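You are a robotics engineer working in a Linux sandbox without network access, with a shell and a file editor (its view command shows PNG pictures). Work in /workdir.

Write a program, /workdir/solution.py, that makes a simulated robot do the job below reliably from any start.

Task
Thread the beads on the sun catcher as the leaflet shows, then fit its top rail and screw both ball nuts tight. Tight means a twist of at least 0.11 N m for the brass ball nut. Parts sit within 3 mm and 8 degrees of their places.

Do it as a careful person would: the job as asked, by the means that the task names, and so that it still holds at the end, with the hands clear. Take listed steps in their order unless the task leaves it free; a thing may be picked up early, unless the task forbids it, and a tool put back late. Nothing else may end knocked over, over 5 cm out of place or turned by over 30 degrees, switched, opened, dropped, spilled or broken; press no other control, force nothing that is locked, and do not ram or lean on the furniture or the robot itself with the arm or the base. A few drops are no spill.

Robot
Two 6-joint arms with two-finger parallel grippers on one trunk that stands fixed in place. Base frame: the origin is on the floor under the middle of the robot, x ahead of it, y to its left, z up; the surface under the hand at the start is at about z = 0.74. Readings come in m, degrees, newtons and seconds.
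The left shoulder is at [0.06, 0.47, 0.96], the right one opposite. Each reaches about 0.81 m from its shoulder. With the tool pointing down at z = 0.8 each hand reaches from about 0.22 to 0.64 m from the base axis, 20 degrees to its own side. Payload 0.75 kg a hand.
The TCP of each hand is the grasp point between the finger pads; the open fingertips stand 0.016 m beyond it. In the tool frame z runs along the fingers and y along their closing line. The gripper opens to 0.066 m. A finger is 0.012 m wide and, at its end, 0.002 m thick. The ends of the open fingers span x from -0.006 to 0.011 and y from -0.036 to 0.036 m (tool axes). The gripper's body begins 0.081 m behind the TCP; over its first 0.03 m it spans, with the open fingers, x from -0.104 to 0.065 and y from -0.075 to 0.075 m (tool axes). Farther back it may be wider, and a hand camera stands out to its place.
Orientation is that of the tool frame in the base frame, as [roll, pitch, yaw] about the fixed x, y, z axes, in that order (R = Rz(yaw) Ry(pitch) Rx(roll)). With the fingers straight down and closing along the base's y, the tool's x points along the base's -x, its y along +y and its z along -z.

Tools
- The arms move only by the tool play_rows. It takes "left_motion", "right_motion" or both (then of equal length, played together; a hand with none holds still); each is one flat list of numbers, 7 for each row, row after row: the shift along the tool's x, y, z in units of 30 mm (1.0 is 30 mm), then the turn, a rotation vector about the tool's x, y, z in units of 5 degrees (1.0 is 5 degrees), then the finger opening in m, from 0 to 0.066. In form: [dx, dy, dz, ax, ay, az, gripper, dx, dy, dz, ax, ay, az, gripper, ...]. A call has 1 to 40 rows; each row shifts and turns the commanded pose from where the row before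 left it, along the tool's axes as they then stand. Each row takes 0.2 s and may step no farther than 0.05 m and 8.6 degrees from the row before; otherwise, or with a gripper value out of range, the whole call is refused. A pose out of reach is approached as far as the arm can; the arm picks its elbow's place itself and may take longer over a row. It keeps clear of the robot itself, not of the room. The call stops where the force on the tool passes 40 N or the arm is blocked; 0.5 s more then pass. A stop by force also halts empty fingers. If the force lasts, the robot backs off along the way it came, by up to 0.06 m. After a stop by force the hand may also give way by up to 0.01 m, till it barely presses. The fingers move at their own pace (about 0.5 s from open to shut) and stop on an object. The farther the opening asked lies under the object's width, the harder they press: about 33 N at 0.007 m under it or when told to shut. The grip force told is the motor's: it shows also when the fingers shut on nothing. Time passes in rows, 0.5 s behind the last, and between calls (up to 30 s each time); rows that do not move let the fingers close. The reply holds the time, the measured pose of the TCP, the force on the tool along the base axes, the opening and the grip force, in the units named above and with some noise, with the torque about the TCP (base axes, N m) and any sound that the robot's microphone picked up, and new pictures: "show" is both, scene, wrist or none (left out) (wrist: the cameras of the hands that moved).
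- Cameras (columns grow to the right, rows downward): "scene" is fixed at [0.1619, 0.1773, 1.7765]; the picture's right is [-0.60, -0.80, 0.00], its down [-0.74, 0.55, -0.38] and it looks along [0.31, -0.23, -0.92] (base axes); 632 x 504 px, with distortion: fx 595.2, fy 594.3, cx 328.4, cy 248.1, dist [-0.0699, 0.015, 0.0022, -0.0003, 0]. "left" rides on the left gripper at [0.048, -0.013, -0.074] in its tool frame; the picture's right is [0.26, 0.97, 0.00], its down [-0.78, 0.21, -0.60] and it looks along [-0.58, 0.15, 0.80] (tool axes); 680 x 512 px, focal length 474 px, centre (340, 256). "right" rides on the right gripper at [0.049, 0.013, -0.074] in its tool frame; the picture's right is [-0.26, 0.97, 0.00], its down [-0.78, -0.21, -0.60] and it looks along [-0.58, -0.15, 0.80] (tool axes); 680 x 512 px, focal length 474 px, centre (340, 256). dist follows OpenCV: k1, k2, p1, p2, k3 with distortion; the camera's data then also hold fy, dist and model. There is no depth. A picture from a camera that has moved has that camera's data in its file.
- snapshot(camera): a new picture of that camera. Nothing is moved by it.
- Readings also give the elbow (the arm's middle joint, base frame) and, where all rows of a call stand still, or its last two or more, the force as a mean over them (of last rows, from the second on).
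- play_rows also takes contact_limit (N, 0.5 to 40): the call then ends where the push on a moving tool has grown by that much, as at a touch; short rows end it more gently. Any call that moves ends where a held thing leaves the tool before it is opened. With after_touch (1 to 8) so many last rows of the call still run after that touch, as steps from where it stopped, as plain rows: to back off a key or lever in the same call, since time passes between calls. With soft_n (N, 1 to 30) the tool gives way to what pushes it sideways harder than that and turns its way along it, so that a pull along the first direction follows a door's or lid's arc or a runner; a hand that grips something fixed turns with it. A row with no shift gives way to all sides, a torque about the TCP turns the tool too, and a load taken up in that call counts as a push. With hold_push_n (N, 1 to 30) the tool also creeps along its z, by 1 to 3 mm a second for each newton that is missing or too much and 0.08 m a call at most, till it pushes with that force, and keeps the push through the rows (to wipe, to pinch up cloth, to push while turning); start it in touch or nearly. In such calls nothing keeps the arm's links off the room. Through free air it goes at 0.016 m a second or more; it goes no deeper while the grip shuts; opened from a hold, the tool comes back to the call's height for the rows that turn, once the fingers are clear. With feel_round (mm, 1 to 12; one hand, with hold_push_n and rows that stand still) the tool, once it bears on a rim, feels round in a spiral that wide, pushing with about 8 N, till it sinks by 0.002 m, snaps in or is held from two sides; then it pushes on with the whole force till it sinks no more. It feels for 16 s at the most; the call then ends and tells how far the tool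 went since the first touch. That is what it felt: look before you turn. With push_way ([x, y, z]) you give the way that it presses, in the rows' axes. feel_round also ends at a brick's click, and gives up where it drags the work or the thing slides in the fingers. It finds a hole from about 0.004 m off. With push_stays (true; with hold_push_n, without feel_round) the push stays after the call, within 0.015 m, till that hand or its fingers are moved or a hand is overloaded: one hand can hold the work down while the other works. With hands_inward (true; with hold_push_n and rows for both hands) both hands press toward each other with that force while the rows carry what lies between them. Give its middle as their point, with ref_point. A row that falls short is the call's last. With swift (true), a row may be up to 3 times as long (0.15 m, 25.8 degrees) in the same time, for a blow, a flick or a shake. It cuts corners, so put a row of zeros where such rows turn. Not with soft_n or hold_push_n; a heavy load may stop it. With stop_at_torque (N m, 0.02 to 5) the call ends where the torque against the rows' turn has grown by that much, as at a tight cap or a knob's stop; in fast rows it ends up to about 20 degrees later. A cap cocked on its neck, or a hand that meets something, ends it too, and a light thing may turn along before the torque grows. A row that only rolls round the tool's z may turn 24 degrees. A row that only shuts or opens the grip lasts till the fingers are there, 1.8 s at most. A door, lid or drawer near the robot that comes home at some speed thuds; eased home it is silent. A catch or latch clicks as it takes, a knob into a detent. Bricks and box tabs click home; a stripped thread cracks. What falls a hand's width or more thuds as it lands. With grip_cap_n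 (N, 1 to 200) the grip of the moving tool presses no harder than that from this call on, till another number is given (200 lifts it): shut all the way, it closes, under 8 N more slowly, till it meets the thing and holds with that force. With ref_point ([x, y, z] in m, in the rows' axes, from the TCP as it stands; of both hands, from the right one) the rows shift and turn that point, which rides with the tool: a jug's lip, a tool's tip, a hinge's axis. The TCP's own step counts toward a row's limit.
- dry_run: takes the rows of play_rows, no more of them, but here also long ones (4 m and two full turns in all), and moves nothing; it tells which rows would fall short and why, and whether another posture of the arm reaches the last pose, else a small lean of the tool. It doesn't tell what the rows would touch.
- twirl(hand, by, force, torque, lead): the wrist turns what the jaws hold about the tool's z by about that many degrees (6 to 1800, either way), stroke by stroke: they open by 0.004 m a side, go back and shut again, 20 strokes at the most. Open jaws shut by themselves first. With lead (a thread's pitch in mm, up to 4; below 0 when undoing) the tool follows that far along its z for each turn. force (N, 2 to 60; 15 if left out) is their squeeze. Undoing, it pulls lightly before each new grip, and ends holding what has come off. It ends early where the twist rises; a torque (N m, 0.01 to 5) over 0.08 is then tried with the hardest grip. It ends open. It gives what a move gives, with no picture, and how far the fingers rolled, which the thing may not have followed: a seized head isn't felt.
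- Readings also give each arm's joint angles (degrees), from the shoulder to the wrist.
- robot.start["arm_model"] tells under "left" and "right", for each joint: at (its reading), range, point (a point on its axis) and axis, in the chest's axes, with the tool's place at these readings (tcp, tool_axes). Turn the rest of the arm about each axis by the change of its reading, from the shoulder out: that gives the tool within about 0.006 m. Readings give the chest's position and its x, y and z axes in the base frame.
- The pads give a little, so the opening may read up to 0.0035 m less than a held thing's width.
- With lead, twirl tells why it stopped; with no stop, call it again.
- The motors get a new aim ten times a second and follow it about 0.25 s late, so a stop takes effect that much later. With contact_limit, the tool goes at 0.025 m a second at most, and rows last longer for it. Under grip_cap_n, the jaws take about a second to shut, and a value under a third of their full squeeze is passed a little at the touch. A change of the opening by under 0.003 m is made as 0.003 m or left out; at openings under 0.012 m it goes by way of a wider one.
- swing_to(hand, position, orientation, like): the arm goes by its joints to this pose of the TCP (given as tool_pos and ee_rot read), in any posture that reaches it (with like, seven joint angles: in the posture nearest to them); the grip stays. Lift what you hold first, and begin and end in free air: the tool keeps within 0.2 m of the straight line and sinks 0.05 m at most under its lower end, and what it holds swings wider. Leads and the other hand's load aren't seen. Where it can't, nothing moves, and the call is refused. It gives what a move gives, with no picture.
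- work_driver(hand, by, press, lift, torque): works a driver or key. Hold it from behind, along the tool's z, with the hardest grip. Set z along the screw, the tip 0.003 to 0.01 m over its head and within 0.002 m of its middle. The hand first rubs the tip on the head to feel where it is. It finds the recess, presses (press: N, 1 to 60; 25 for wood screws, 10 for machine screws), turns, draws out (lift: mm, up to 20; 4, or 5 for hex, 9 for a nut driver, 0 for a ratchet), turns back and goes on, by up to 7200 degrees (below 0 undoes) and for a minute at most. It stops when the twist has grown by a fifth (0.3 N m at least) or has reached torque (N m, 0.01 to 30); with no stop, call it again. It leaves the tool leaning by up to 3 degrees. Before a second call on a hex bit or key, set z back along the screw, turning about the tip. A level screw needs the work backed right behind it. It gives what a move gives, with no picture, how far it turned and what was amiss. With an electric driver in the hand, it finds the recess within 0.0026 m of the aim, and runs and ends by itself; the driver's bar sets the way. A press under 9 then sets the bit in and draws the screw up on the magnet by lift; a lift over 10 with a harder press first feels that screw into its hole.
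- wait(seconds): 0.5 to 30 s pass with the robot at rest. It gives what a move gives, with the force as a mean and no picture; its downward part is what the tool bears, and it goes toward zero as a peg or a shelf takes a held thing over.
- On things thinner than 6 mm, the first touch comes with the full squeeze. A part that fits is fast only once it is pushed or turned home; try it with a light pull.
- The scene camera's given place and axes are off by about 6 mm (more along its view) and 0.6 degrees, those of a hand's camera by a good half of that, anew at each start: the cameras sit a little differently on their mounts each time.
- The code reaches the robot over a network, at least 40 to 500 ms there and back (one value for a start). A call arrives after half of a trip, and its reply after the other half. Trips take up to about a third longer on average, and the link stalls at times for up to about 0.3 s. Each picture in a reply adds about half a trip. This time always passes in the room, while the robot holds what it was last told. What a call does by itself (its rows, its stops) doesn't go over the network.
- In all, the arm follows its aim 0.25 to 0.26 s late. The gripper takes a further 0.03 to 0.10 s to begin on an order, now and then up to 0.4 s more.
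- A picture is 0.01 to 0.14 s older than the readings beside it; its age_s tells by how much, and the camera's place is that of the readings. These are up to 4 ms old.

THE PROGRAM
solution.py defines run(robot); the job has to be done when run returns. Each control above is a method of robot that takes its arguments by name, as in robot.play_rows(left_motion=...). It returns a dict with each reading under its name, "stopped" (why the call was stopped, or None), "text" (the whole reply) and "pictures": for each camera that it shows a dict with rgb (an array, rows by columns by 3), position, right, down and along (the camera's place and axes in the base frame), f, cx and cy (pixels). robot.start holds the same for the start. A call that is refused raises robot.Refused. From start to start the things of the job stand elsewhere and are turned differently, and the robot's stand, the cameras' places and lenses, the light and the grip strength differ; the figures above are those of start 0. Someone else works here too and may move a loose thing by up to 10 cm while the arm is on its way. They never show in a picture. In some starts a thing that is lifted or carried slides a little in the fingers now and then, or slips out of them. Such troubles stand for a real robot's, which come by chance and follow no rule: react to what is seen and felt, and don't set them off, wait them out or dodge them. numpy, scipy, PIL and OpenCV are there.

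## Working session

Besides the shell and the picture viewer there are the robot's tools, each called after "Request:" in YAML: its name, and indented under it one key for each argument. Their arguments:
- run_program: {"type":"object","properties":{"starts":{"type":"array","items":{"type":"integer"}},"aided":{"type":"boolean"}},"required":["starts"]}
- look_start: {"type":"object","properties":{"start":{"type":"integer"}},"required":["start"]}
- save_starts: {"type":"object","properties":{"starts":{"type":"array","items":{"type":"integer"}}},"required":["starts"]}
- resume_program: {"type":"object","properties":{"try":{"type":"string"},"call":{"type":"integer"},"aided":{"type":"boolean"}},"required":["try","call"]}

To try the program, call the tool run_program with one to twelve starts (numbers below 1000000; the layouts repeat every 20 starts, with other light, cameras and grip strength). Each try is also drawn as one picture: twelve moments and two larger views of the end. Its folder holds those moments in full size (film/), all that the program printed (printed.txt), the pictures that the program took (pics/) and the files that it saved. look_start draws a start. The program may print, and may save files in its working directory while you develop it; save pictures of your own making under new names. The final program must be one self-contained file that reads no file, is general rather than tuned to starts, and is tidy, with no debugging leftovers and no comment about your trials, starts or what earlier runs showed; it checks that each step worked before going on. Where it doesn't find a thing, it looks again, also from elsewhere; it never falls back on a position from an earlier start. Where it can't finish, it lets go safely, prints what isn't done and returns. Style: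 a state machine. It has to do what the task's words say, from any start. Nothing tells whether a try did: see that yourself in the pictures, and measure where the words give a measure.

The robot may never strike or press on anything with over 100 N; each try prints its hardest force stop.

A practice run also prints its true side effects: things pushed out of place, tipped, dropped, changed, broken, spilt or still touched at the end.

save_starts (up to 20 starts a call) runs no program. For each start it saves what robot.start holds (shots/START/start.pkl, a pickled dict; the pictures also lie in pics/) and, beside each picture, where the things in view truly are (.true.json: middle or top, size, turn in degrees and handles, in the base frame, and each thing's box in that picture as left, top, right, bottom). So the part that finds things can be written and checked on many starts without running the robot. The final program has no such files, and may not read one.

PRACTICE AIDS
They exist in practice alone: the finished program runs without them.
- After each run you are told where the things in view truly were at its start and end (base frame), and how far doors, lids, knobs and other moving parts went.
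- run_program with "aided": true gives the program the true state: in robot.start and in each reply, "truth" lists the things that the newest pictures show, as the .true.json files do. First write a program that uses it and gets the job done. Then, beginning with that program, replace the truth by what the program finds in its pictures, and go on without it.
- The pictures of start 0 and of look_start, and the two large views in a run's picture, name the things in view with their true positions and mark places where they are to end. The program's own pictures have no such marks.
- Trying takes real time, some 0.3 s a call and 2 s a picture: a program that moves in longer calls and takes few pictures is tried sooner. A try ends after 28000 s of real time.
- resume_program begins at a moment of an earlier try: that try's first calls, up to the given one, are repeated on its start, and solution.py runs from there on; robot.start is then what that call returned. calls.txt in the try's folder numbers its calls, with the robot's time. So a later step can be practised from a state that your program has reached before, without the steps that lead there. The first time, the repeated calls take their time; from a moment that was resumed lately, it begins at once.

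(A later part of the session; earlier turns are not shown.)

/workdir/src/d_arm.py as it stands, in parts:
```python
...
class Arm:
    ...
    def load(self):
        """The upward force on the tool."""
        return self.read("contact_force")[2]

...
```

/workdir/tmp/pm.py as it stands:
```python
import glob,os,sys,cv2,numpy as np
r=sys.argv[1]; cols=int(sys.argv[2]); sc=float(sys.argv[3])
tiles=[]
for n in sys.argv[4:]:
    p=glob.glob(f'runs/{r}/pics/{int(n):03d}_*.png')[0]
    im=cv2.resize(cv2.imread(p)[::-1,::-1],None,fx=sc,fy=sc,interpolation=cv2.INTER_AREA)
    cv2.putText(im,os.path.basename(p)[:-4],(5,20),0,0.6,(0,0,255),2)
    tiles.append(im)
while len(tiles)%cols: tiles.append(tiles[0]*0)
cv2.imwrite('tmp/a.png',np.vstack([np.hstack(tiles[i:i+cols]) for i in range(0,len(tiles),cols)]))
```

Request:
run_program:
  starts: [52,53,54,55,56,57,58,59,60,61,62,63]

```text
start 52: the program ran to its end; ended at 1831 s after 968 calls; force stops 0; side effects: none; picture: runs/036_start52/film.png
truly, at the start (base frame, m): sun catcher frame middle [0.532, -0.022, 0.812], turned -99.0 degrees; big blue round bead middle [0.415, 0.113, 0.75], turned 86.0 degrees; big green bicone bead middle [0.383, 0.218, 0.755], turned 56.0 degrees; big yellow round bead middle [0.436, -0.297, 0.755], turned 180.0 degrees; big red barrel bead middle [0.383, -0.319, 0.755], turned 99.0 degrees; big purple bicone bead middle [0.438, 0.196, 0.755], turned -86.0 degrees; big green bicone bead middle [0.333, -0.343, 0.75], turned -92.0 degrees; big yellow round bead middle [0.481, 0.333, 0.755], turned -86.0 degrees; big orange round bead middle [0.499, -0.315, 0.755], turned -159.0 degrees; big blue round bead middle [0.513, 0.125, 0.75], turned 176.0 degrees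; big red barrel bead middle [0.493, -0.165, 0.75], turned 37.0 degrees; big blue round bead middle [0.482, 0.266, 0.755], turned -86.0 degrees; big green bicone bead middle [0.39, 0.307, 0.755], turned 87.0 degrees; big yellow round bead middle [0.491, 0.195, 0.755], turned -86.0 degrees; big red barrel bead middle [0.426, 0.348, 0.755], turned -87.0 degrees; big purple bicone bead middle [0.497, -0.421, 0.755], turned 150.0 degrees
truly, at the end (base frame, m): sun catcher frame middle [0.308, -0.074, 0.812], turned -90.0 degrees; big blue round bead middle [0.308, -0.034, 0.772], turned 107.0 degrees; big green bicone bead middle [0.308, -0.034, 0.792], turned 26.0 degrees; big yellow round bead middle [0.308, -0.074, 0.792], turned 161.0 degrees; big red barrel bead middle [0.308, -0.034, 0.832], turned -149.0 degrees; big purple bicone bead middle [0.308, -0.035, 0.852], turned -35.0 degrees; big green bicone bead middle [0.309, -0.114, 0.792], turned -92.0 degrees; big yellow round bead middle [0.308, -0.113, 0.812], turned 3.0 degrees; big orange round bead middle [0.308, -0.074, 0.812], turned -154.0 degrees; big blue round bead middle [0.308, -0.074, 0.832], turned 121.0 degrees; big red barrel bead middle [0.308, -0.074, 0.852], turned 86.0 degrees; big blue round bead middle [0.309, -0.114, 0.772], turned -10.0 degrees; big green bicone bead middle [0.309, -0.074, 0.772], turned -95.0 degrees; big yellow round bead middle [0.308, -0.034, 0.812], turned -73.0 degrees; big red barrel bead middle [0.308, -0.114, 0.832], turned 82.0 degrees; big purple bicone bead middle [0.308, -0.114, 0.852], turned -113.0 degrees
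Setback: the green bead isn't to be seen in the fingers.
The nut at 88 mm took a twist of 0.19 N m.
The nut at -88 mm took a twist of 0.21 N m.
The sun catcher is assembled.

start 53: the program ran to its end; ended at 1823 s after 910 calls; force stops 0; side effects: none; picture: runs/036_start53/film.png
truly, at the start (base frame, m): sun catcher frame middle [0.475, 0.005, 0.812], turned -87.0 degrees; big blue round bead middle [0.392, 0.12, 0.75], turned 17.0 degrees; big green bicone bead middle [0.349, 0.26, 0.755], turned -87.0 degrees; big yellow round bead middle [0.438, -0.323, 0.755], turned 106.0 degrees; big red barrel bead middle [0.36, -0.163, 0.75], turned -23.0 degrees; big purple bicone bead middle [0.328, 0.128, 0.75], turned 166.0 degrees; big green bicone bead middle [0.416, -0.404, 0.755], turned -121.0 degrees; big yellow round bead middle [0.357, 0.378, 0.75], turned 158.0 degrees; big orange round bead middle [0.396, -0.226, 0.755], turned 32.0 degrees; big blue round bead middle [0.421, 0.201, 0.755], turned -178.0 degrees; big red barrel bead middle [0.445, -0.153, 0.75], turned 149.0 degrees; big blue round bead middle [0.467, 0.248, 0.755], turned -90.0 degrees; big green bicone bead middle [0.52, 0.38, 0.75], turned -93.0 degrees; big yellow round bead middle [0.377, 0.188, 0.755], turned 98.0 degrees; big red barrel bead middle [0.349, 0.324, 0.755], turned 157.0 degrees; big purple bicone bead middle [0.317, -0.282, 0.755], turned -14.0 degrees
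truly, at the end (base frame, m): sun catcher frame middle [0.338, -0.039, 0.812], turned -38.0 degrees; big blue round bead middle [0.338, -0.04, 0.832], turned -3.0 degrees; big green bicone bead middle [0.37, -0.063, 0.792], turned 78.0 degrees; big yellow round bead middle [0.306, -0.015, 0.812], turned 53.0 degrees; big red barrel bead middle [0.306, -0.015, 0.832], turned 32.0 degrees; big purple bicone bead middle [0.369, -0.063, 0.852], turned -91.0 degrees; big green bicone bead middle [0.306, -0.015, 0.792], turned -62.0 degrees; big yellow round bead middle [0.338, -0.04, 0.792], turned 83.0 degrees; big orange round bead middle [0.338, -0.04, 0.812], turned -43.0 degrees; big blue round bead middle [0.37, -0.064, 0.772], turned 37.0 degrees; big red barrel bead middle [0.369, -0.063, 0.832], turned 179.0 degrees; big blue round bead middle [0.306, -0.015, 0.772], turned -155.0 degrees; big green bicone bead middle [0.337, -0.039, 0.772], turned 64.0 degrees; big yellow round bead middle [0.369, -0.064, 0.812], turned -71.0 degrees; big red barrel bead middle [0.338, -0.039, 0.852], turned -26.0 degrees; big purple bicone bead middle [0.306, -0.015, 0.852], turned -43.0 degrees
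The nut at 88 mm took a twist of 0.21 N m.
The nut at -88 mm took a twist of 0.21 N m.
The sun catcher is assembled.

start 54: the program ran to its end; ended at 2559 s after 1144 calls; force stops 0; side effects: none; picture: runs/036_start54/film.png
truly, at the start (base frame, m): sun catcher frame middle [0.392, -0.055, 0.812], turned 32.0 degrees; big blue round bead middle [0.4, 0.147, 0.755], turned 15.0 degrees; big green bicone bead middle [0.353, 0.144, 0.755], turned -74.0 degrees; big yellow round bead middle [0.437, -0.251, 0.755], turned -25.0 degrees; big red barrel bead middle [0.358, -0.311, 0.755], turned -4.0 degrees; big purple bicone bead middle [0.351, 0.099, 0.755], turned -132.0 degrees; big green bicone bead middle [0.287, -0.473, 0.75], turned -100.0 degrees; big yellow round bead middle [0.37, 0.246, 0.755], turned -84.0 degrees; big orange round bead middle [0.409, -0.351, 0.755], turned -81.0 degrees; big blue round bead middle [0.368, 0.196, 0.755], turned -88.0 degrees; big red barrel bead middle [0.429, -0.289, 0.755], turned 5.0 degrees; big blue round bead middle [0.463, 0.192, 0.755], turned -88.0 degrees; big green bicone bead middle [0.395, 0.33, 0.75], turned 137.0 degrees; big yellow round bead middle [0.457, 0.155, 0.755], turned -1.0 degrees; big red barrel bead middle [0.464, 0.253, 0.755], turned -1.0 degrees; big purple bicone bead middle [0.337, -0.378, 0.755], turned 32.0 degrees
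truly, at the end (base frame, m): sun catcher frame middle [0.335, -0.066, 0.812], turned -35.0 degrees; big blue round bead middle [0.335, -0.066, 0.832], turned -105.0 degrees; big green bicone bead middle [0.367, -0.089, 0.792], turned 74.0 degrees; big yellow round bead middle [0.303, -0.044, 0.812], turned 52.0 degrees; big red barrel bead middle [0.303, -0.044, 0.832], turned -42.0 degrees; big purple bicone bead middle [0.368, -0.089, 0.852], turned -137.0 degrees; big green bicone bead middle [0.334, -0.066, 0.772], turned -134.0 degrees; big yellow round bead middle [0.335, -0.066, 0.792], turned 110.0 degrees; big orange round bead middle [0.335, -0.066, 0.812], turned -116.0 degrees; big blue round bead middle [0.302, -0.044, 0.772], turned 129.0 degrees; big red barrel bead middle [0.367, -0.089, 0.832], turned 110.0 degrees; big blue round bead middle [0.367, -0.089, 0.772], turned 145.0 degrees; big green bicone bead middle [0.303, -0.044, 0.792], turned -29.0 degrees; big yellow round bead middle [0.367, -0.089, 0.812], turned -107.0 degrees; big red barrel bead middle [0.335, -0.066, 0.852], turned 143.0 degrees; big purple bicone bead middle [0.303, -0.043, 0.852], turned 2.0 degrees
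Setback: the green bead isn't where it was.
Setback: the nut isn't where it was.
The nut at 88 mm took a twist of 0.22 N m.
The nut at -88 mm took a twist of 0.23 N m.
The sun catcher is assembled.

start 55: the program ran to its end; ended at 1913 s after 987 calls; force stops 0; side effects: none; picture: runs/036_start55/film.png
truly, at the start (base frame, m): sun catcher frame middle [0.53, -0.107, 0.812], turned -19.0 degrees; big blue round bead middle [0.472, 0.198, 0.755], turned 154.0 degrees; big green bicone bead middle [0.436, 0.072, 0.75], turned -170.0 degrees; big yellow round bead middle [0.542, -0.27, 0.755], turned 3.0 degrees; big red barrel bead middle [0.441, -0.334, 0.755], turned -90.0 degrees; big purple bicone bead middle [0.476, 0.139, 0.755], turned 165.0 degrees; big green bicone bead middle [0.377, -0.404, 0.75], turned 154.0 degrees; big yellow round bead middle [0.586, 0.292, 0.755], turned 142.0 degrees; big orange round bead middle [0.546, -0.32, 0.755], turned -126.0 degrees; big blue round bead middle [0.422, 0.161, 0.75], turned 119.0 degrees; big red barrel bead middle [0.49, -0.254, 0.755], turned 22.0 degrees; big blue round bead middle [0.567, 0.198, 0.755], turned -90.0 degrees; big green bicone bead middle [0.587, 0.247, 0.755], turned 178.0 degrees; big yellow round bead middle [0.571, 0.127, 0.755], turned -90.0 degrees; big red barrel bead middle [0.502, 0.284, 0.755], turned 138.0 degrees; big purple bicone bead middle [0.377, -0.458, 0.75], turned 106.0 degrees
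truly, at the end (base frame, m): sun catcher frame middle [0.352, -0.093, 0.812], turned -88.0 degrees; big blue round bead middle [0.351, -0.053, 0.772], turned 46.0 degrees; big green bicone bead middle [0.351, -0.053, 0.792], turned -66.0 degrees; big yellow round bead middle [0.353, -0.093, 0.792], turned 64.0 degrees; big red barrel bead middle [0.351, -0.053, 0.832], turned -136.0 degrees; big purple bicone bead middle [0.354, -0.134, 0.852], turned -111.0 degrees; big green bicone bead middle [0.353, -0.093, 0.772], turned 144.0 degrees; big yellow round bead middle [0.354, -0.133, 0.812], turned 117.0 degrees; big orange round bead middle [0.353, -0.093, 0.812], turned 149.0 degrees; big blue round bead middle [0.353, -0.133, 0.772], turned -112.0 degrees; big red barrel bead middle [0.354, -0.133, 0.832], turned -47.0 degrees; big blue round bead middle [0.352, -0.093, 0.832], turned -162.0 degrees; big green bicone bead middle [0.354, -0.133, 0.792], turned 138.0 degrees; big yellow round bead middle [0.351, -0.054, 0.812], turned -118.0 degrees; big red barrel bead middle [0.352, -0.093, 0.852], turned -12.0 degrees; big purple bicone bead middle [0.351, -0.053, 0.852], turned 79.0 degrees
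The nut at 88 mm took a twist of 0.22 N m.
The nut at -88 mm took a twist of 0.23 N m.
The sun catcher is assembled.

start 56: the program ran to its end; ended at 2235 s after 1116 calls; force stops 0; side effects: sc nut1 is still touched; picture: runs/036_start56/film.png
truly, at the start (base frame, m): sun catcher frame middle [0.484, -0.152, 0.812], turned -15.0 degrees; big blue round bead middle [0.5, 0.01, 0.75], turned -53.0 degrees; big green bicone bead middle [0.421, 0.101, 0.75], turned -114.0 degrees; big yellow round bead middle [0.47, -0.26, 0.75], turned 16.0 degrees; big red barrel bead middle [0.529, -0.338, 0.755], turned -4.0 degrees; big purple bicone bead middle [0.565, 0.16, 0.755], turned 64.0 degrees; big green bicone bead middle [0.41, -0.391, 0.755], turned 51.0 degrees; big yellow round bead middle [0.624, 0.276, 0.75], turned -177.0 degrees; big orange round bead middle [0.565, -0.259, 0.75], turned -156.0 degrees; big blue round bead middle [0.57, 0.091, 0.755], turned 133.0 degrees; big red barrel bead middle [0.478, -0.393, 0.755], turned 24.0 degrees; big blue round bead middle [0.426, 0.003, 0.75], turned 26.0 degrees; big green bicone bead middle [0.412, 0.257, 0.75], turned -28.0 degrees; big yellow round bead middle [0.475, 0.107, 0.755], turned 8.0 degrees; big red barrel bead middle [0.577, 0.225, 0.755], turned 77.0 degrees; big purple bicone bead middle [0.442, -0.521, 0.755], turned 20.0 degrees
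truly, at the end (base frame, m): sun catcher frame middle [0.252, -0.092, 0.794], turned -110.0 degrees; big blue round bead middle [0.24, -0.092, 0.81], turned -98.0 degrees; big green bicone bead middle [0.249, -0.128, 0.768], turned 125.0 degrees; big yellow round bead middle [0.264, -0.055, 0.803], turned 35.0 degrees; big red barrel bead middle [0.227, -0.129, 0.801], turned -29.0 degrees; big purple bicone bead middle [0.216, -0.129, 0.818], turned -84.0 degrees; big green bicone bead middle [0.274, -0.091, 0.76], turned 11.0 degrees; big yellow round bead middle [0.263, -0.092, 0.777], turned 139.0 degrees; big orange round bead middle [0.251, -0.092, 0.793], turned 44.0 degrees; big blue round bead middle [0.287, -0.055, 0.769], turned 90.0 degrees; big red barrel bead middle [0.253, -0.055, 0.819], turned -51.0 degrees; big blue round bead middle [0.26, -0.128, 0.751], turned 29.0 degrees; big green bicone bead middle [0.276, -0.055, 0.786], turned 116.0 degrees; big yellow round bead middle [0.238, -0.129, 0.785], turned 16.0 degrees; big red barrel bead middle [0.229, -0.092, 0.827], turned -48.0 degrees; big purple bicone bead middle [0.242, -0.055, 0.836], turned 40.0 degrees
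Setback: the yellow bead isn't where it was.
The nut at 88 mm took a twist of 0.21 N m.
Setback: the nut isn't to be seen on its stud.
Setback: the frame isn't to be seen.
Setback: the frame isn't to be seen.
Setback: the frame isn't to be seen.
Setback: the frame isn't to be seen.
Setback: the frame isn't to be seen.
Setback: the frame isn't to be seen.
Setback: the frame isn't to be seen.
Setback: the frame isn't to be seen.
Setback: the frame isn't to be seen.
Not done: twist at -88 mm

start 57: the program ran to its end; ended at 2020 s after 1112 calls; force stops 0; side effects: none; picture: runs/036_start57/film.png
truly, at the start (base frame, m): sun catcher frame middle [0.397, -0.087, 0.812], turned 32.0 degrees; big blue round bead middle [0.404, 0.212, 0.755], turned 0.0 degrees; big yellow round bead middle [0.34, -0.279, 0.755], turned -90.0 degrees; big red barrel bead middle [0.433, -0.25, 0.755], turned -51.0 degrees; big purple bicone bead middle [0.374, 0.076, 0.75], turned -138.0 degrees; big green bicone bead middle [0.397, -0.45, 0.755], turned 87.0 degrees; big yellow round bead middle [0.32, 0.225, 0.755], turned -89.0 degrees; big orange round bead middle [0.447, -0.297, 0.755], turned -84.0 degrees; big blue round bead middle [0.449, 0.217, 0.755], turned 40.0 degrees; big red barrel bead middle [0.322, -0.206, 0.75], turned -62.0 degrees; big blue round bead middle [0.321, 0.1, 0.75], turned 20.0 degrees; big green bicone bead middle [0.329, 0.199, 0.755], turned -177.0 degrees; big yellow round bead middle [0.421, 0.089, 0.75], turned -24.0 degrees; big red barrel bead middle [0.497, 0.33, 0.75], turned 121.0 degrees; big purple bicone bead middle [0.386, -0.395, 0.755], turned -177.0 degrees; top rail middle [0.493, -0.35, 0.75], turned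 -90.0 degrees
truly, at the end (base frame, m): sun catcher frame middle [0.344, -0.072, 0.812], turned -39.0 degrees; big blue round bead middle [0.313, -0.047, 0.772], turned -154.0 degrees; big green bicone bead middle [0.375, -0.098, 0.792], turned -162.0 degrees; big yellow round bead middle [0.313, -0.047, 0.812], turned -129.0 degrees; big red barrel bead middle [0.313, -0.048, 0.832], turned 19.0 degrees; big purple bicone bead middle [0.376, -0.097, 0.852], turned -28.0 degrees; big green bicone bead middle [0.344, -0.072, 0.772], turned -20.0 degrees; big yellow round bead middle [0.345, -0.072, 0.792], turned 77.0 degrees; big orange round bead middle [0.344, -0.072, 0.812], turned -81.0 degrees; big blue round bead middle [0.375, -0.098, 0.772], turned -116.0 degrees; big red barrel bead middle [0.375, -0.098, 0.832], turned -35.0 degrees; big blue round bead middle [0.344, -0.072, 0.832], turned 170.0 degrees; big green bicone bead middle [0.313, -0.047, 0.792], turned 73.0 degrees; big yellow round bead middle [0.375, -0.098, 0.812], turned -27.0 degrees; big red barrel bead middle [0.344, -0.072, 0.852], turned -104.0 degrees; big purple bicone bead middle [0.313, -0.048, 0.852], turned 152.0 degrees
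Setback: the yellow bead has turned in the fingers.
Setback: the yellow bead has turned in the fingers.
The nut at 88 mm took a twist of 0.20 N m.
The nut at -88 mm took a twist of 0.19 N m.
The sun catcher is assembled.

start 58: the program ran to its end; ended at 1934 s after 945 calls; force stops 0; side effects: none; picture: runs/036_start58/film.png
truly, at the start (base frame, m): sun catcher frame middle [0.462, -0.068, 0.812], turned 86.0 degrees; big blue round bead middle [0.418, 0.198, 0.755], turned 0.0 degrees; big green bicone bead middle [0.326, 0.17, 0.755], turned -36.0 degrees; big yellow round bead middle [0.428, -0.258, 0.755], turned -147.0 degrees; big red barrel bead middle [0.326, -0.361, 0.755], turned 97.0 degrees; big purple bicone bead middle [0.501, 0.147, 0.755], turned -83.0 degrees; big green bicone bead middle [0.335, -0.45, 0.755], turned 154.0 degrees; big yellow round bead middle [0.512, 0.316, 0.75], turned 180.0 degrees; big orange round bead middle [0.367, -0.281, 0.755], turned -40.0 degrees; big blue round bead middle [0.424, 0.076, 0.75], turned -106.0 degrees; big red barrel bead middle [0.437, -0.211, 0.75], turned 37.0 degrees; big blue round bead middle [0.356, 0.05, 0.75], turned 91.0 degrees; big green bicone bead middle [0.412, 0.266, 0.755], turned -42.0 degrees; big yellow round bead middle [0.478, 0.21, 0.755], turned 149.0 degrees; big red barrel bead middle [0.32, 0.316, 0.749], turned 169.0 degrees; big purple bicone bead middle [0.446, -0.445, 0.755], turned -171.0 degrees
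truly, at the end (base frame, m): sun catcher frame middle [0.325, -0.085, 0.812], turned 138.0 degrees; big blue round bead middle [0.354, -0.112, 0.772], turned 164.0 degrees; big green bicone bead middle [0.355, -0.112, 0.792], turned 59.0 degrees; big yellow round bead middle [0.355, -0.112, 0.812], turned -88.0 degrees; big red barrel bead middle [0.296, -0.058, 0.832], turned 72.0 degrees; big purple bicone bead middle [0.296, -0.058, 0.852], turned -135.0 degrees; big green bicone bead middle [0.325, -0.085, 0.772], turned -125.0 degrees; big yellow round bead middle [0.326, -0.085, 0.792], turned -66.0 degrees; big orange round bead middle [0.325, -0.085, 0.812], turned -76.0 degrees; big blue round bead middle [0.325, -0.085, 0.832], turned -30.0 degrees; big red barrel bead middle [0.325, -0.085, 0.852], turned 113.0 degrees; big blue round bead middle [0.296, -0.059, 0.772], turned -121.0 degrees; big green bicone bead middle [0.296, -0.058, 0.792], turned 135.0 degrees; big yellow round bead middle [0.296, -0.058, 0.812], turned 54.0 degrees; big red barrel bead middle [0.355, -0.111, 0.832], turned 109.0 degrees; big purple bicone bead middle [0.355, -0.111, 0.852], turned -105.0 degrees
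Setback: the blue bead isn't where it was.
The nut at 88 mm took a twist of 0.24 N m.
The nut at -88 mm took a twist of 0.20 N m.
The sun catcher is assembled.

start 59: the program ran to its end; ended at 2041 s after 1054 calls; force stops 0; side effects: none; picture: runs/036_start59/film.png
truly, at the start (base frame, m): sun catcher frame middle [0.38, -0.134, 0.812], turned -103.0 degrees; big blue round bead middle [0.475, 0.011, 0.75], turned -55.0 degrees; big green bicone bead middle [0.369, 0.076, 0.755], turned -90.0 degrees; big yellow round bead middle [0.427, -0.33, 0.755], turned -24.0 degrees; big red barrel bead middle [0.341, -0.39, 0.755], turned -92.0 degrees; big purple bicone bead middle [0.322, 0.104, 0.751], turned -5.0 degrees; big green bicone bead middle [0.331, -0.436, 0.755], turned -179.0 degrees; big yellow round bead middle [0.323, 0.279, 0.75], turned 85.0 degrees; big orange round bead middle [0.33, -0.341, 0.755], turned 122.0 degrees; big blue round bead middle [0.404, 0.165, 0.755], turned 121.0 degrees; big red barrel bead middle [0.394, -0.409, 0.755], turned 101.0 degrees; big blue round bead middle [0.467, 0.148, 0.755], turned -90.0 degrees; big green bicone bead middle [0.314, 0.179, 0.75], turned -137.0 degrees; big yellow round bead middle [0.448, 0.062, 0.755], turned -61.0 degrees; big red barrel bead middle [0.457, 0.203, 0.755], turned -123.0 degrees; big purple bicone bead middle [0.378, -0.494, 0.755], turned -79.0 degrees
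truly, at the end (base frame, m): sun catcher frame middle [0.279, -0.092, 0.812], turned -92.0 degrees; big blue round bead middle [0.28, -0.093, 0.832], turned 85.0 degrees; big green bicone bead middle [0.281, -0.053, 0.792], turned 58.0 degrees; big yellow round bead middle [0.278, -0.132, 0.812], turned 40.0 degrees; big red barrel bead middle [0.278, -0.132, 0.832], turned -50.0 degrees; big purple bicone bead middle [0.281, -0.053, 0.852], turned -150.0 degrees; big green bicone bead middle [0.279, -0.092, 0.772], turned -157.0 degrees; big yellow round bead middle [0.279, -0.093, 0.792], turned -99.0 degrees; big orange round bead middle [0.279, -0.092, 0.812], turned 125.0 degrees; big blue round bead middle [0.278, -0.132, 0.772], turned -22.0 degrees; big red barrel bead middle [0.281, -0.053, 0.832], turned 100.0 degrees; big blue round bead middle [0.28, -0.053, 0.772], turned 77.0 degrees; big green bicone bead middle [0.278, -0.132, 0.792], turned -1.0 degrees; big yellow round bead middle [0.281, -0.053, 0.812], turned -96.0 degrees; big red barrel bead middle [0.28, -0.092, 0.852], turned 112.0 degrees; big purple bicone bead middle [0.278, -0.132, 0.852], turned 40.0 degrees
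Setback: the purple bead isn't where it was.
Setback: the frame isn't where it was.
Setback: the frame isn't where it was.
The nut at 88 mm took a twist of 0.24 N m.
The nut at -88 mm took a twist of 0.25 N m.
The sun catcher is assembled.

start 60: the program ran to its end; ended at 2101 s after 959 calls; force stops 0; side effects: none; picture: runs/036_start60/film.png
truly, at the start (base frame, m): sun catcher frame middle [0.582, -0.07, 0.812], turned -94.0 degrees; big blue round bead middle [0.572, 0.186, 0.755], turned 157.0 degrees; big green bicone bead middle [0.449, 0.019, 0.75], turned -25.0 degrees; big yellow round bead middle [0.455, -0.215, 0.75], turned 106.0 degrees; big red barrel bead middle [0.544, -0.284, 0.755], turned 140.0 degrees; big purple bicone bead middle [0.421, 0.113, 0.75], turned -84.0 degrees; big green bicone bead middle [0.416, -0.409, 0.755], turned -36.0 degrees; big yellow round bead middle [0.416, 0.268, 0.75], turned -57.0 degrees; big orange round bead middle [0.522, -0.349, 0.755], turned -44.0 degrees; big blue round bead middle [0.52, 0.137, 0.755], turned 141.0 degrees; big red barrel bead middle [0.544, -0.206, 0.75], turned -89.0 degrees; big blue round bead middle [0.47, 0.156, 0.755], turned 36.0 degrees; big green bicone bead middle [0.456, 0.328, 0.75], turned 50.0 degrees; big yellow round bead middle [0.54, 0.073, 0.75], turned 1.0 degrees; big red barrel bead middle [0.488, 0.28, 0.755], turned -90.0 degrees; big purple bicone bead middle [0.473, -0.442, 0.755], turned -26.0 degrees
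truly, at the end (base frame, m): sun catcher frame middle [0.352, -0.094, 0.812], turned -85.0 degrees; big blue round bead middle [0.349, -0.055, 0.772], turned 113.0 degrees; big green bicone bead middle [0.349, -0.055, 0.792], turned 71.0 degrees; big yellow round bead middle [0.349, -0.055, 0.812], turned -10.0 degrees; big red barrel bead middle [0.356, -0.134, 0.832], turned -161.0 degrees; big purple bicone bead middle [0.356, -0.134, 0.852], turned -26.0 degrees; big green bicone bead middle [0.356, -0.134, 0.792], turned -36.0 degrees; big yellow round bead middle [0.353, -0.094, 0.792], turned 72.0 degrees; big orange round bead middle [0.352, -0.094, 0.812], turned -18.0 degrees; big blue round bead middle [0.356, -0.134, 0.772], turned 161.0 degrees; big red barrel bead middle [0.352, -0.094, 0.852], turned -27.0 degrees; big blue round bead middle [0.353, -0.094, 0.832], turned -51.0 degrees; big green bicone bead middle [0.352, -0.094, 0.772], turned -171.0 degrees; big yellow round bead middle [0.356, -0.134, 0.812], turned 9.0 degrees; big red barrel bead middle [0.349, -0.055, 0.832], turned 145.0 degrees; big purple bicone bead middle [0.349, -0.055, 0.852], turned -115.0 degrees
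The nut at 88 mm took a twist of 0.21 N m.
The nut at -88 mm took a twist of 0.20 N m.
The sun catcher is assembled.

start 61: the program ran to its end; ended at 1961 s after 1048 calls; force stops 0; side effects: none; picture: runs/036_start61/film.png
truly, at the start (base frame, m): sun catcher frame middle [0.51, -0.047, 0.812], turned -126.0 degrees; big blue round bead middle [0.489, 0.264, 0.755], turned -5.0 degrees; big green bicone bead middle [0.509, 0.121, 0.75], turned 53.0 degrees; big yellow round bead middle [0.388, -0.168, 0.75], turned -111.0 degrees; big red barrel bead middle [0.391, -0.284, 0.755], turned -90.0 degrees; big purple bicone bead middle [0.47, 0.204, 0.755], turned -86.0 degrees; big green bicone bead middle [0.396, -0.357, 0.755], turned 167.0 degrees; big yellow round bead middle [0.491, 0.376, 0.75], turned 14.0 degrees; big orange round bead middle [0.44, -0.286, 0.755], turned -90.0 degrees; big blue round bead middle [0.434, 0.25, 0.755], turned -123.0 degrees; big red barrel bead middle [0.437, -0.243, 0.755], turned 119.0 degrees; big blue round bead middle [0.519, 0.207, 0.755], turned -65.0 degrees; big green bicone bead middle [0.365, 0.259, 0.75], turned 172.0 degrees; big yellow round bead middle [0.398, 0.105, 0.75], turned 108.0 degrees; big red barrel bead middle [0.362, 0.318, 0.75], turned -104.0 degrees; big purple bicone bead middle [0.336, -0.207, 0.75], turned 155.0 degrees
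truly, at the end (base frame, m): sun catcher frame middle [0.38, -0.058, 0.812], turned 143.0 degrees; big blue round bead middle [0.348, -0.034, 0.772], turned 129.0 degrees; big green bicone bead middle [0.348, -0.034, 0.792], turned -104.0 degrees; big yellow round bead middle [0.412, -0.081, 0.812], turned -76.0 degrees; big red barrel bead middle [0.412, -0.081, 0.832], turned -170.0 degrees; big purple bicone bead middle [0.348, -0.034, 0.852], turned 67.0 degrees; big green bicone bead middle [0.412, -0.081, 0.792], turned 96.0 degrees; big yellow round bead middle [0.38, -0.057, 0.792], turned -159.0 degrees; big orange round bead middle [0.38, -0.057, 0.812], turned 35.0 degrees; big blue round bead middle [0.412, -0.081, 0.772], turned 10.0 degrees; big red barrel bead middle [0.38, -0.057, 0.852], turned -100.0 degrees; big blue round bead middle [0.38, -0.057, 0.832], turned 165.0 degrees; big green bicone bead middle [0.38, -0.058, 0.772], turned -92.0 degrees; big yellow round bead middle [0.348, -0.033, 0.812], turned 144.0 degrees; big red barrel bead middle [0.348, -0.033, 0.832], turned -29.0 degrees; big purple bicone bead middle [0.412, -0.081, 0.852], turned 103.0 degrees
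Setback: the red bead isn't where it was.
Setback: the red bead isn't where it was.
The nut at 88 mm took a twist of 0.24 N m.
The nut at -88 mm took a twist of 0.24 N m.
The sun catcher is assembled.

start 62: the program ran to its end; ended at 1902 s after 1003 calls; force stops 0; side effects: none; picture: runs/036_start62/film.png
truly, at the start (base frame, m): sun catcher frame middle [0.431, -0.149, 0.812], turned 59.0 degrees; big blue round bead middle [0.371, 0.149, 0.75], turned -91.0 degrees; big green bicone bead middle [0.325, 0.017, 0.75], turned 124.0 degrees; big yellow round bead middle [0.413, -0.315, 0.755], turned 115.0 degrees; big red barrel bead middle [0.483, -0.309, 0.755], turned -26.0 degrees; big purple bicone bead middle [0.492, 0.019, 0.75], turned -153.0 degrees; big green bicone bead middle [0.334, -0.324, 0.75], turned 102.0 degrees; big yellow round bead middle [0.499, 0.235, 0.755], turned 83.0 degrees; big orange round bead middle [0.395, -0.37, 0.755], turned 114.0 degrees; big blue round bead middle [0.421, 0.022, 0.75], turned 138.0 degrees; big red barrel bead middle [0.485, -0.405, 0.755], turned -69.0 degrees; big blue round bead middle [0.446, 0.159, 0.755], turned 140.0 degrees; big green bicone bead middle [0.404, 0.242, 0.755], turned -172.0 degrees; big yellow round bead middle [0.509, 0.15, 0.755], turned -136.0 degrees; big red barrel bead middle [0.467, 0.236, 0.755], turned -54.0 degrees; big purple bicone bead middle [0.337, -0.503, 0.751], turned 10.0 degrees
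truly, at the end (base frame, m): sun catcher frame middle [0.316, -0.125, 0.812], turned 90.0 degrees; big blue round bead middle [0.316, -0.085, 0.772], turned 58.0 degrees; big green bicone bead middle [0.316, -0.085, 0.792], turned -134.0 degrees; big yellow round bead middle [0.315, -0.125, 0.792], turned 144.0 degrees; big red barrel bead middle [0.316, -0.085, 0.832], turned -103.0 degrees; big purple bicone bead middle [0.316, -0.085, 0.852], turned -56.0 degrees; big green bicone bead middle [0.316, -0.125, 0.772], turned -163.0 degrees; big yellow round bead middle [0.315, -0.085, 0.812], turned -176.0 degrees; big orange round bead middle [0.315, -0.125, 0.812], turned -171.0 degrees; big blue round bead middle [0.315, -0.125, 0.832], turned 153.0 degrees; big red barrel bead middle [0.316, -0.164, 0.832], turned -41.0 degrees; big blue round bead middle [0.316, -0.165, 0.772], turned -168.0 degrees; big green bicone bead middle [0.315, -0.164, 0.792], turned 129.0 degrees; big yellow round bead middle [0.315, -0.164, 0.812], turned -110.0 degrees; big red barrel bead middle [0.316, -0.125, 0.852], turned 123.0 degrees; big purple bicone bead middle [0.316, -0.164, 0.852], turned 4.0 degrees
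Setback: the right arm stopped: out of reach.
The nut at 88 mm took a twist of 0.21 N m.
The nut at -88 mm took a twist of 0.23 N m.
The sun catcher is assembled.

start 63: the program ran to its end; ended at 1881 s after 1009 calls; force stops 0; side effects: none; picture: runs/036_start63/film.png
truly, at the start (base frame, m): sun catcher frame middle [0.411, -0.082, 0.812], turned -142.0 degrees; big blue round bead middle [0.416, 0.2, 0.755], turned -90.0 degrees; big green bicone bead middle [0.368, 0.143, 0.755], turned -111.0 degrees; big yellow round bead middle [0.34, -0.279, 0.755], turned -90.0 degrees; big red barrel bead middle [0.356, -0.36, 0.755], turned -76.0 degrees; big purple bicone bead middle [0.363, 0.071, 0.75], turned -60.0 degrees; big green bicone bead middle [0.365, -0.44, 0.755], turned -80.0 degrees; big yellow round bead middle [0.394, 0.291, 0.755], turned 4.0 degrees; big orange round bead middle [0.371, -0.212, 0.75], turned 53.0 degrees; big blue round bead middle [0.371, 0.204, 0.755], turned -90.0 degrees; big red barrel bead middle [0.411, -0.262, 0.755], turned 156.0 degrees; big blue round bead middle [0.472, 0.213, 0.755], turned 23.0 degrees; big green bicone bead middle [0.312, 0.136, 0.75], turned 56.0 degrees; big yellow round bead middle [0.458, 0.128, 0.755], turned -169.0 degrees; big red barrel bead middle [0.466, 0.329, 0.75], turned 35.0 degrees; big purple bicone bead middle [0.447, -0.443, 0.755], turned 101.0 degrees
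truly, at the end (base frame, m): sun catcher frame middle [0.266, -0.083, 0.812], turned -88.0 degrees; big blue round bead middle [0.264, -0.043, 0.772], turned 11.0 degrees; big green bicone bead middle [0.267, -0.122, 0.792], turned 7.0 degrees; big yellow round bead middle [0.268, -0.122, 0.812], turned -64.0 degrees; big red barrel bead middle [0.267, -0.122, 0.832], turned -38.0 degrees; big purple bicone bead middle [0.264, -0.043, 0.852], turned 34.0 degrees; big green bicone bead middle [0.266, -0.083, 0.772], turned -127.0 degrees; big yellow round bead middle [0.266, -0.083, 0.792], turned -106.0 degrees; big orange round bead middle [0.266, -0.082, 0.812], turned -4.0 degrees; big blue round bead middle [0.267, -0.122, 0.772], turned 36.0 degrees; big red barrel bead middle [0.264, -0.043, 0.832], turned 111.0 degrees; big blue round bead middle [0.266, -0.083, 0.832], turned -139.0 degrees; big green bicone bead middle [0.264, -0.043, 0.792], turned -110.0 degrees; big yellow round bead middle [0.264, -0.043, 0.812], turned -25.0 degrees; big red barrel bead middle [0.266, -0.083, 0.852], turned -87.0 degrees; big purple bicone bead middle [0.267, -0.122, 0.852], turned -123.0 degrees
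Setback: the blue bead isn't where it was.
The nut at 88 mm took a twist of 0.21 N m.
The nut at -88 mm took a twist of 0.21 N m.
The sun catcher is assembled.
```

```bash
cd /workdir
python - <<'E'
import glob,os,json
r='runs/036_start56'
ps=sorted(glob.glob(r+'/pics/*.json'),key=lambda p:int(os.path.basename(p).split('_')[0]))
for p in ps:
    n=int(os.path.basename(p).split('_')[0])
    j=json.load(open(p))
    if 975<n<1135: print(os.path.basename(p)[:-11],[round(x*1000) for x in j['position']],end=' | ')
E
```

```text
982 [268, -262, 1036] | 983 [347, -73, 1022] | 992 [351, -71, 983] | 993 [400, -15, 978] | 1000 [319, 18, 974] | 1001 [401, -16, 975] | 1008 [319, 18, 972] | 1009 [399, -15, 974] | 1016 [318, 19, 971] | 1017 [399, -16, 973] | 1025 [319, 19, 971] | 1026 [400, -15, 973] | 1032 [319, 19, 971] | 1033 [400, -14, 974] | 1040 [317, 19, 969] | 1041 [398, -15, 972] | 1047 [317, 18, 969] | 1048 [399, -15, 971] | 1055 [318, 19, 970] | 1056 [398, -15, 972] | 1060 [395, -40, 973] | 1063 [398, -14, 972] | 1066 [397, -16, 966] | 1069 [396, -15, 971] | 1100 [379, -59, 974] | 1105 [231, -274, 1096] | 1106 [271, -309, 1097] | 1107 [229, -190, 1096] | 1108 [255, -184, 1096] | 1109 [206, -345, 1099] | 1114 [234, -274, 1098] | 1115 [273, -309, 1099] | 1117 [229, -192, 1097] | 1118 [254, -185, 1096] | 1119 [210, -347, 1097] | 1124 [231, -273, 1099] | 1125 [272, -309, 1099] | 1126 [231, -192, 1095] | 1127 [255, -184, 1096] | 1128 [210, -343, 1097] | 1133 [234, -270, 1096] | 1134 [273, -308, 1097] | 
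```

```bash
cd /workdir && rm -f tmp/a.png; python tmp/pm.py 036_start56 3 0.8 1056 1060 1063 1069 1100 1105; tail -n 200 runs/036_start56/calls.txt | sed -n '72,122p' | tr '\n' ';' | sed 's/ s play_rows//g'
```

```text
988 1847.9;989 1850.9;990 1851.8;991 1853.8;992 1857.7;993 1859.3;994 1860.9;995 1862.8;996 1863.7;997 1865.7;998 1867.5;999 1868.4;1000 1870.2;1001 1872.0;1002 1873.7;1003 1874.5;1004 1875.3;1005 1877.3;1006 1878.3;1007 1879.3;1008 1880.3;1009 1881.3;1010 1882.3;1011 1883.3;1012 1884.3;1013 1885.3;1014 1886.3;1015 1887.3;1016 1888.3;1017 1889.3;1018 1890.3;1019 1891.3;1020 1892.3;1021 1893.3;1022 1894.3;1023 1895.3;1024 1896.3;1025 1897.3;1026 1898.3;1027 1899.3;1028 1900.3;1029 1901.3;1030 1902.9;1031 1904.7;1032 1906.3;1033 1908.4;1034 1909.8;1035 1914.6;1036 1915.4 s swing_to;1037 1917.6;1038 1923.8;
```

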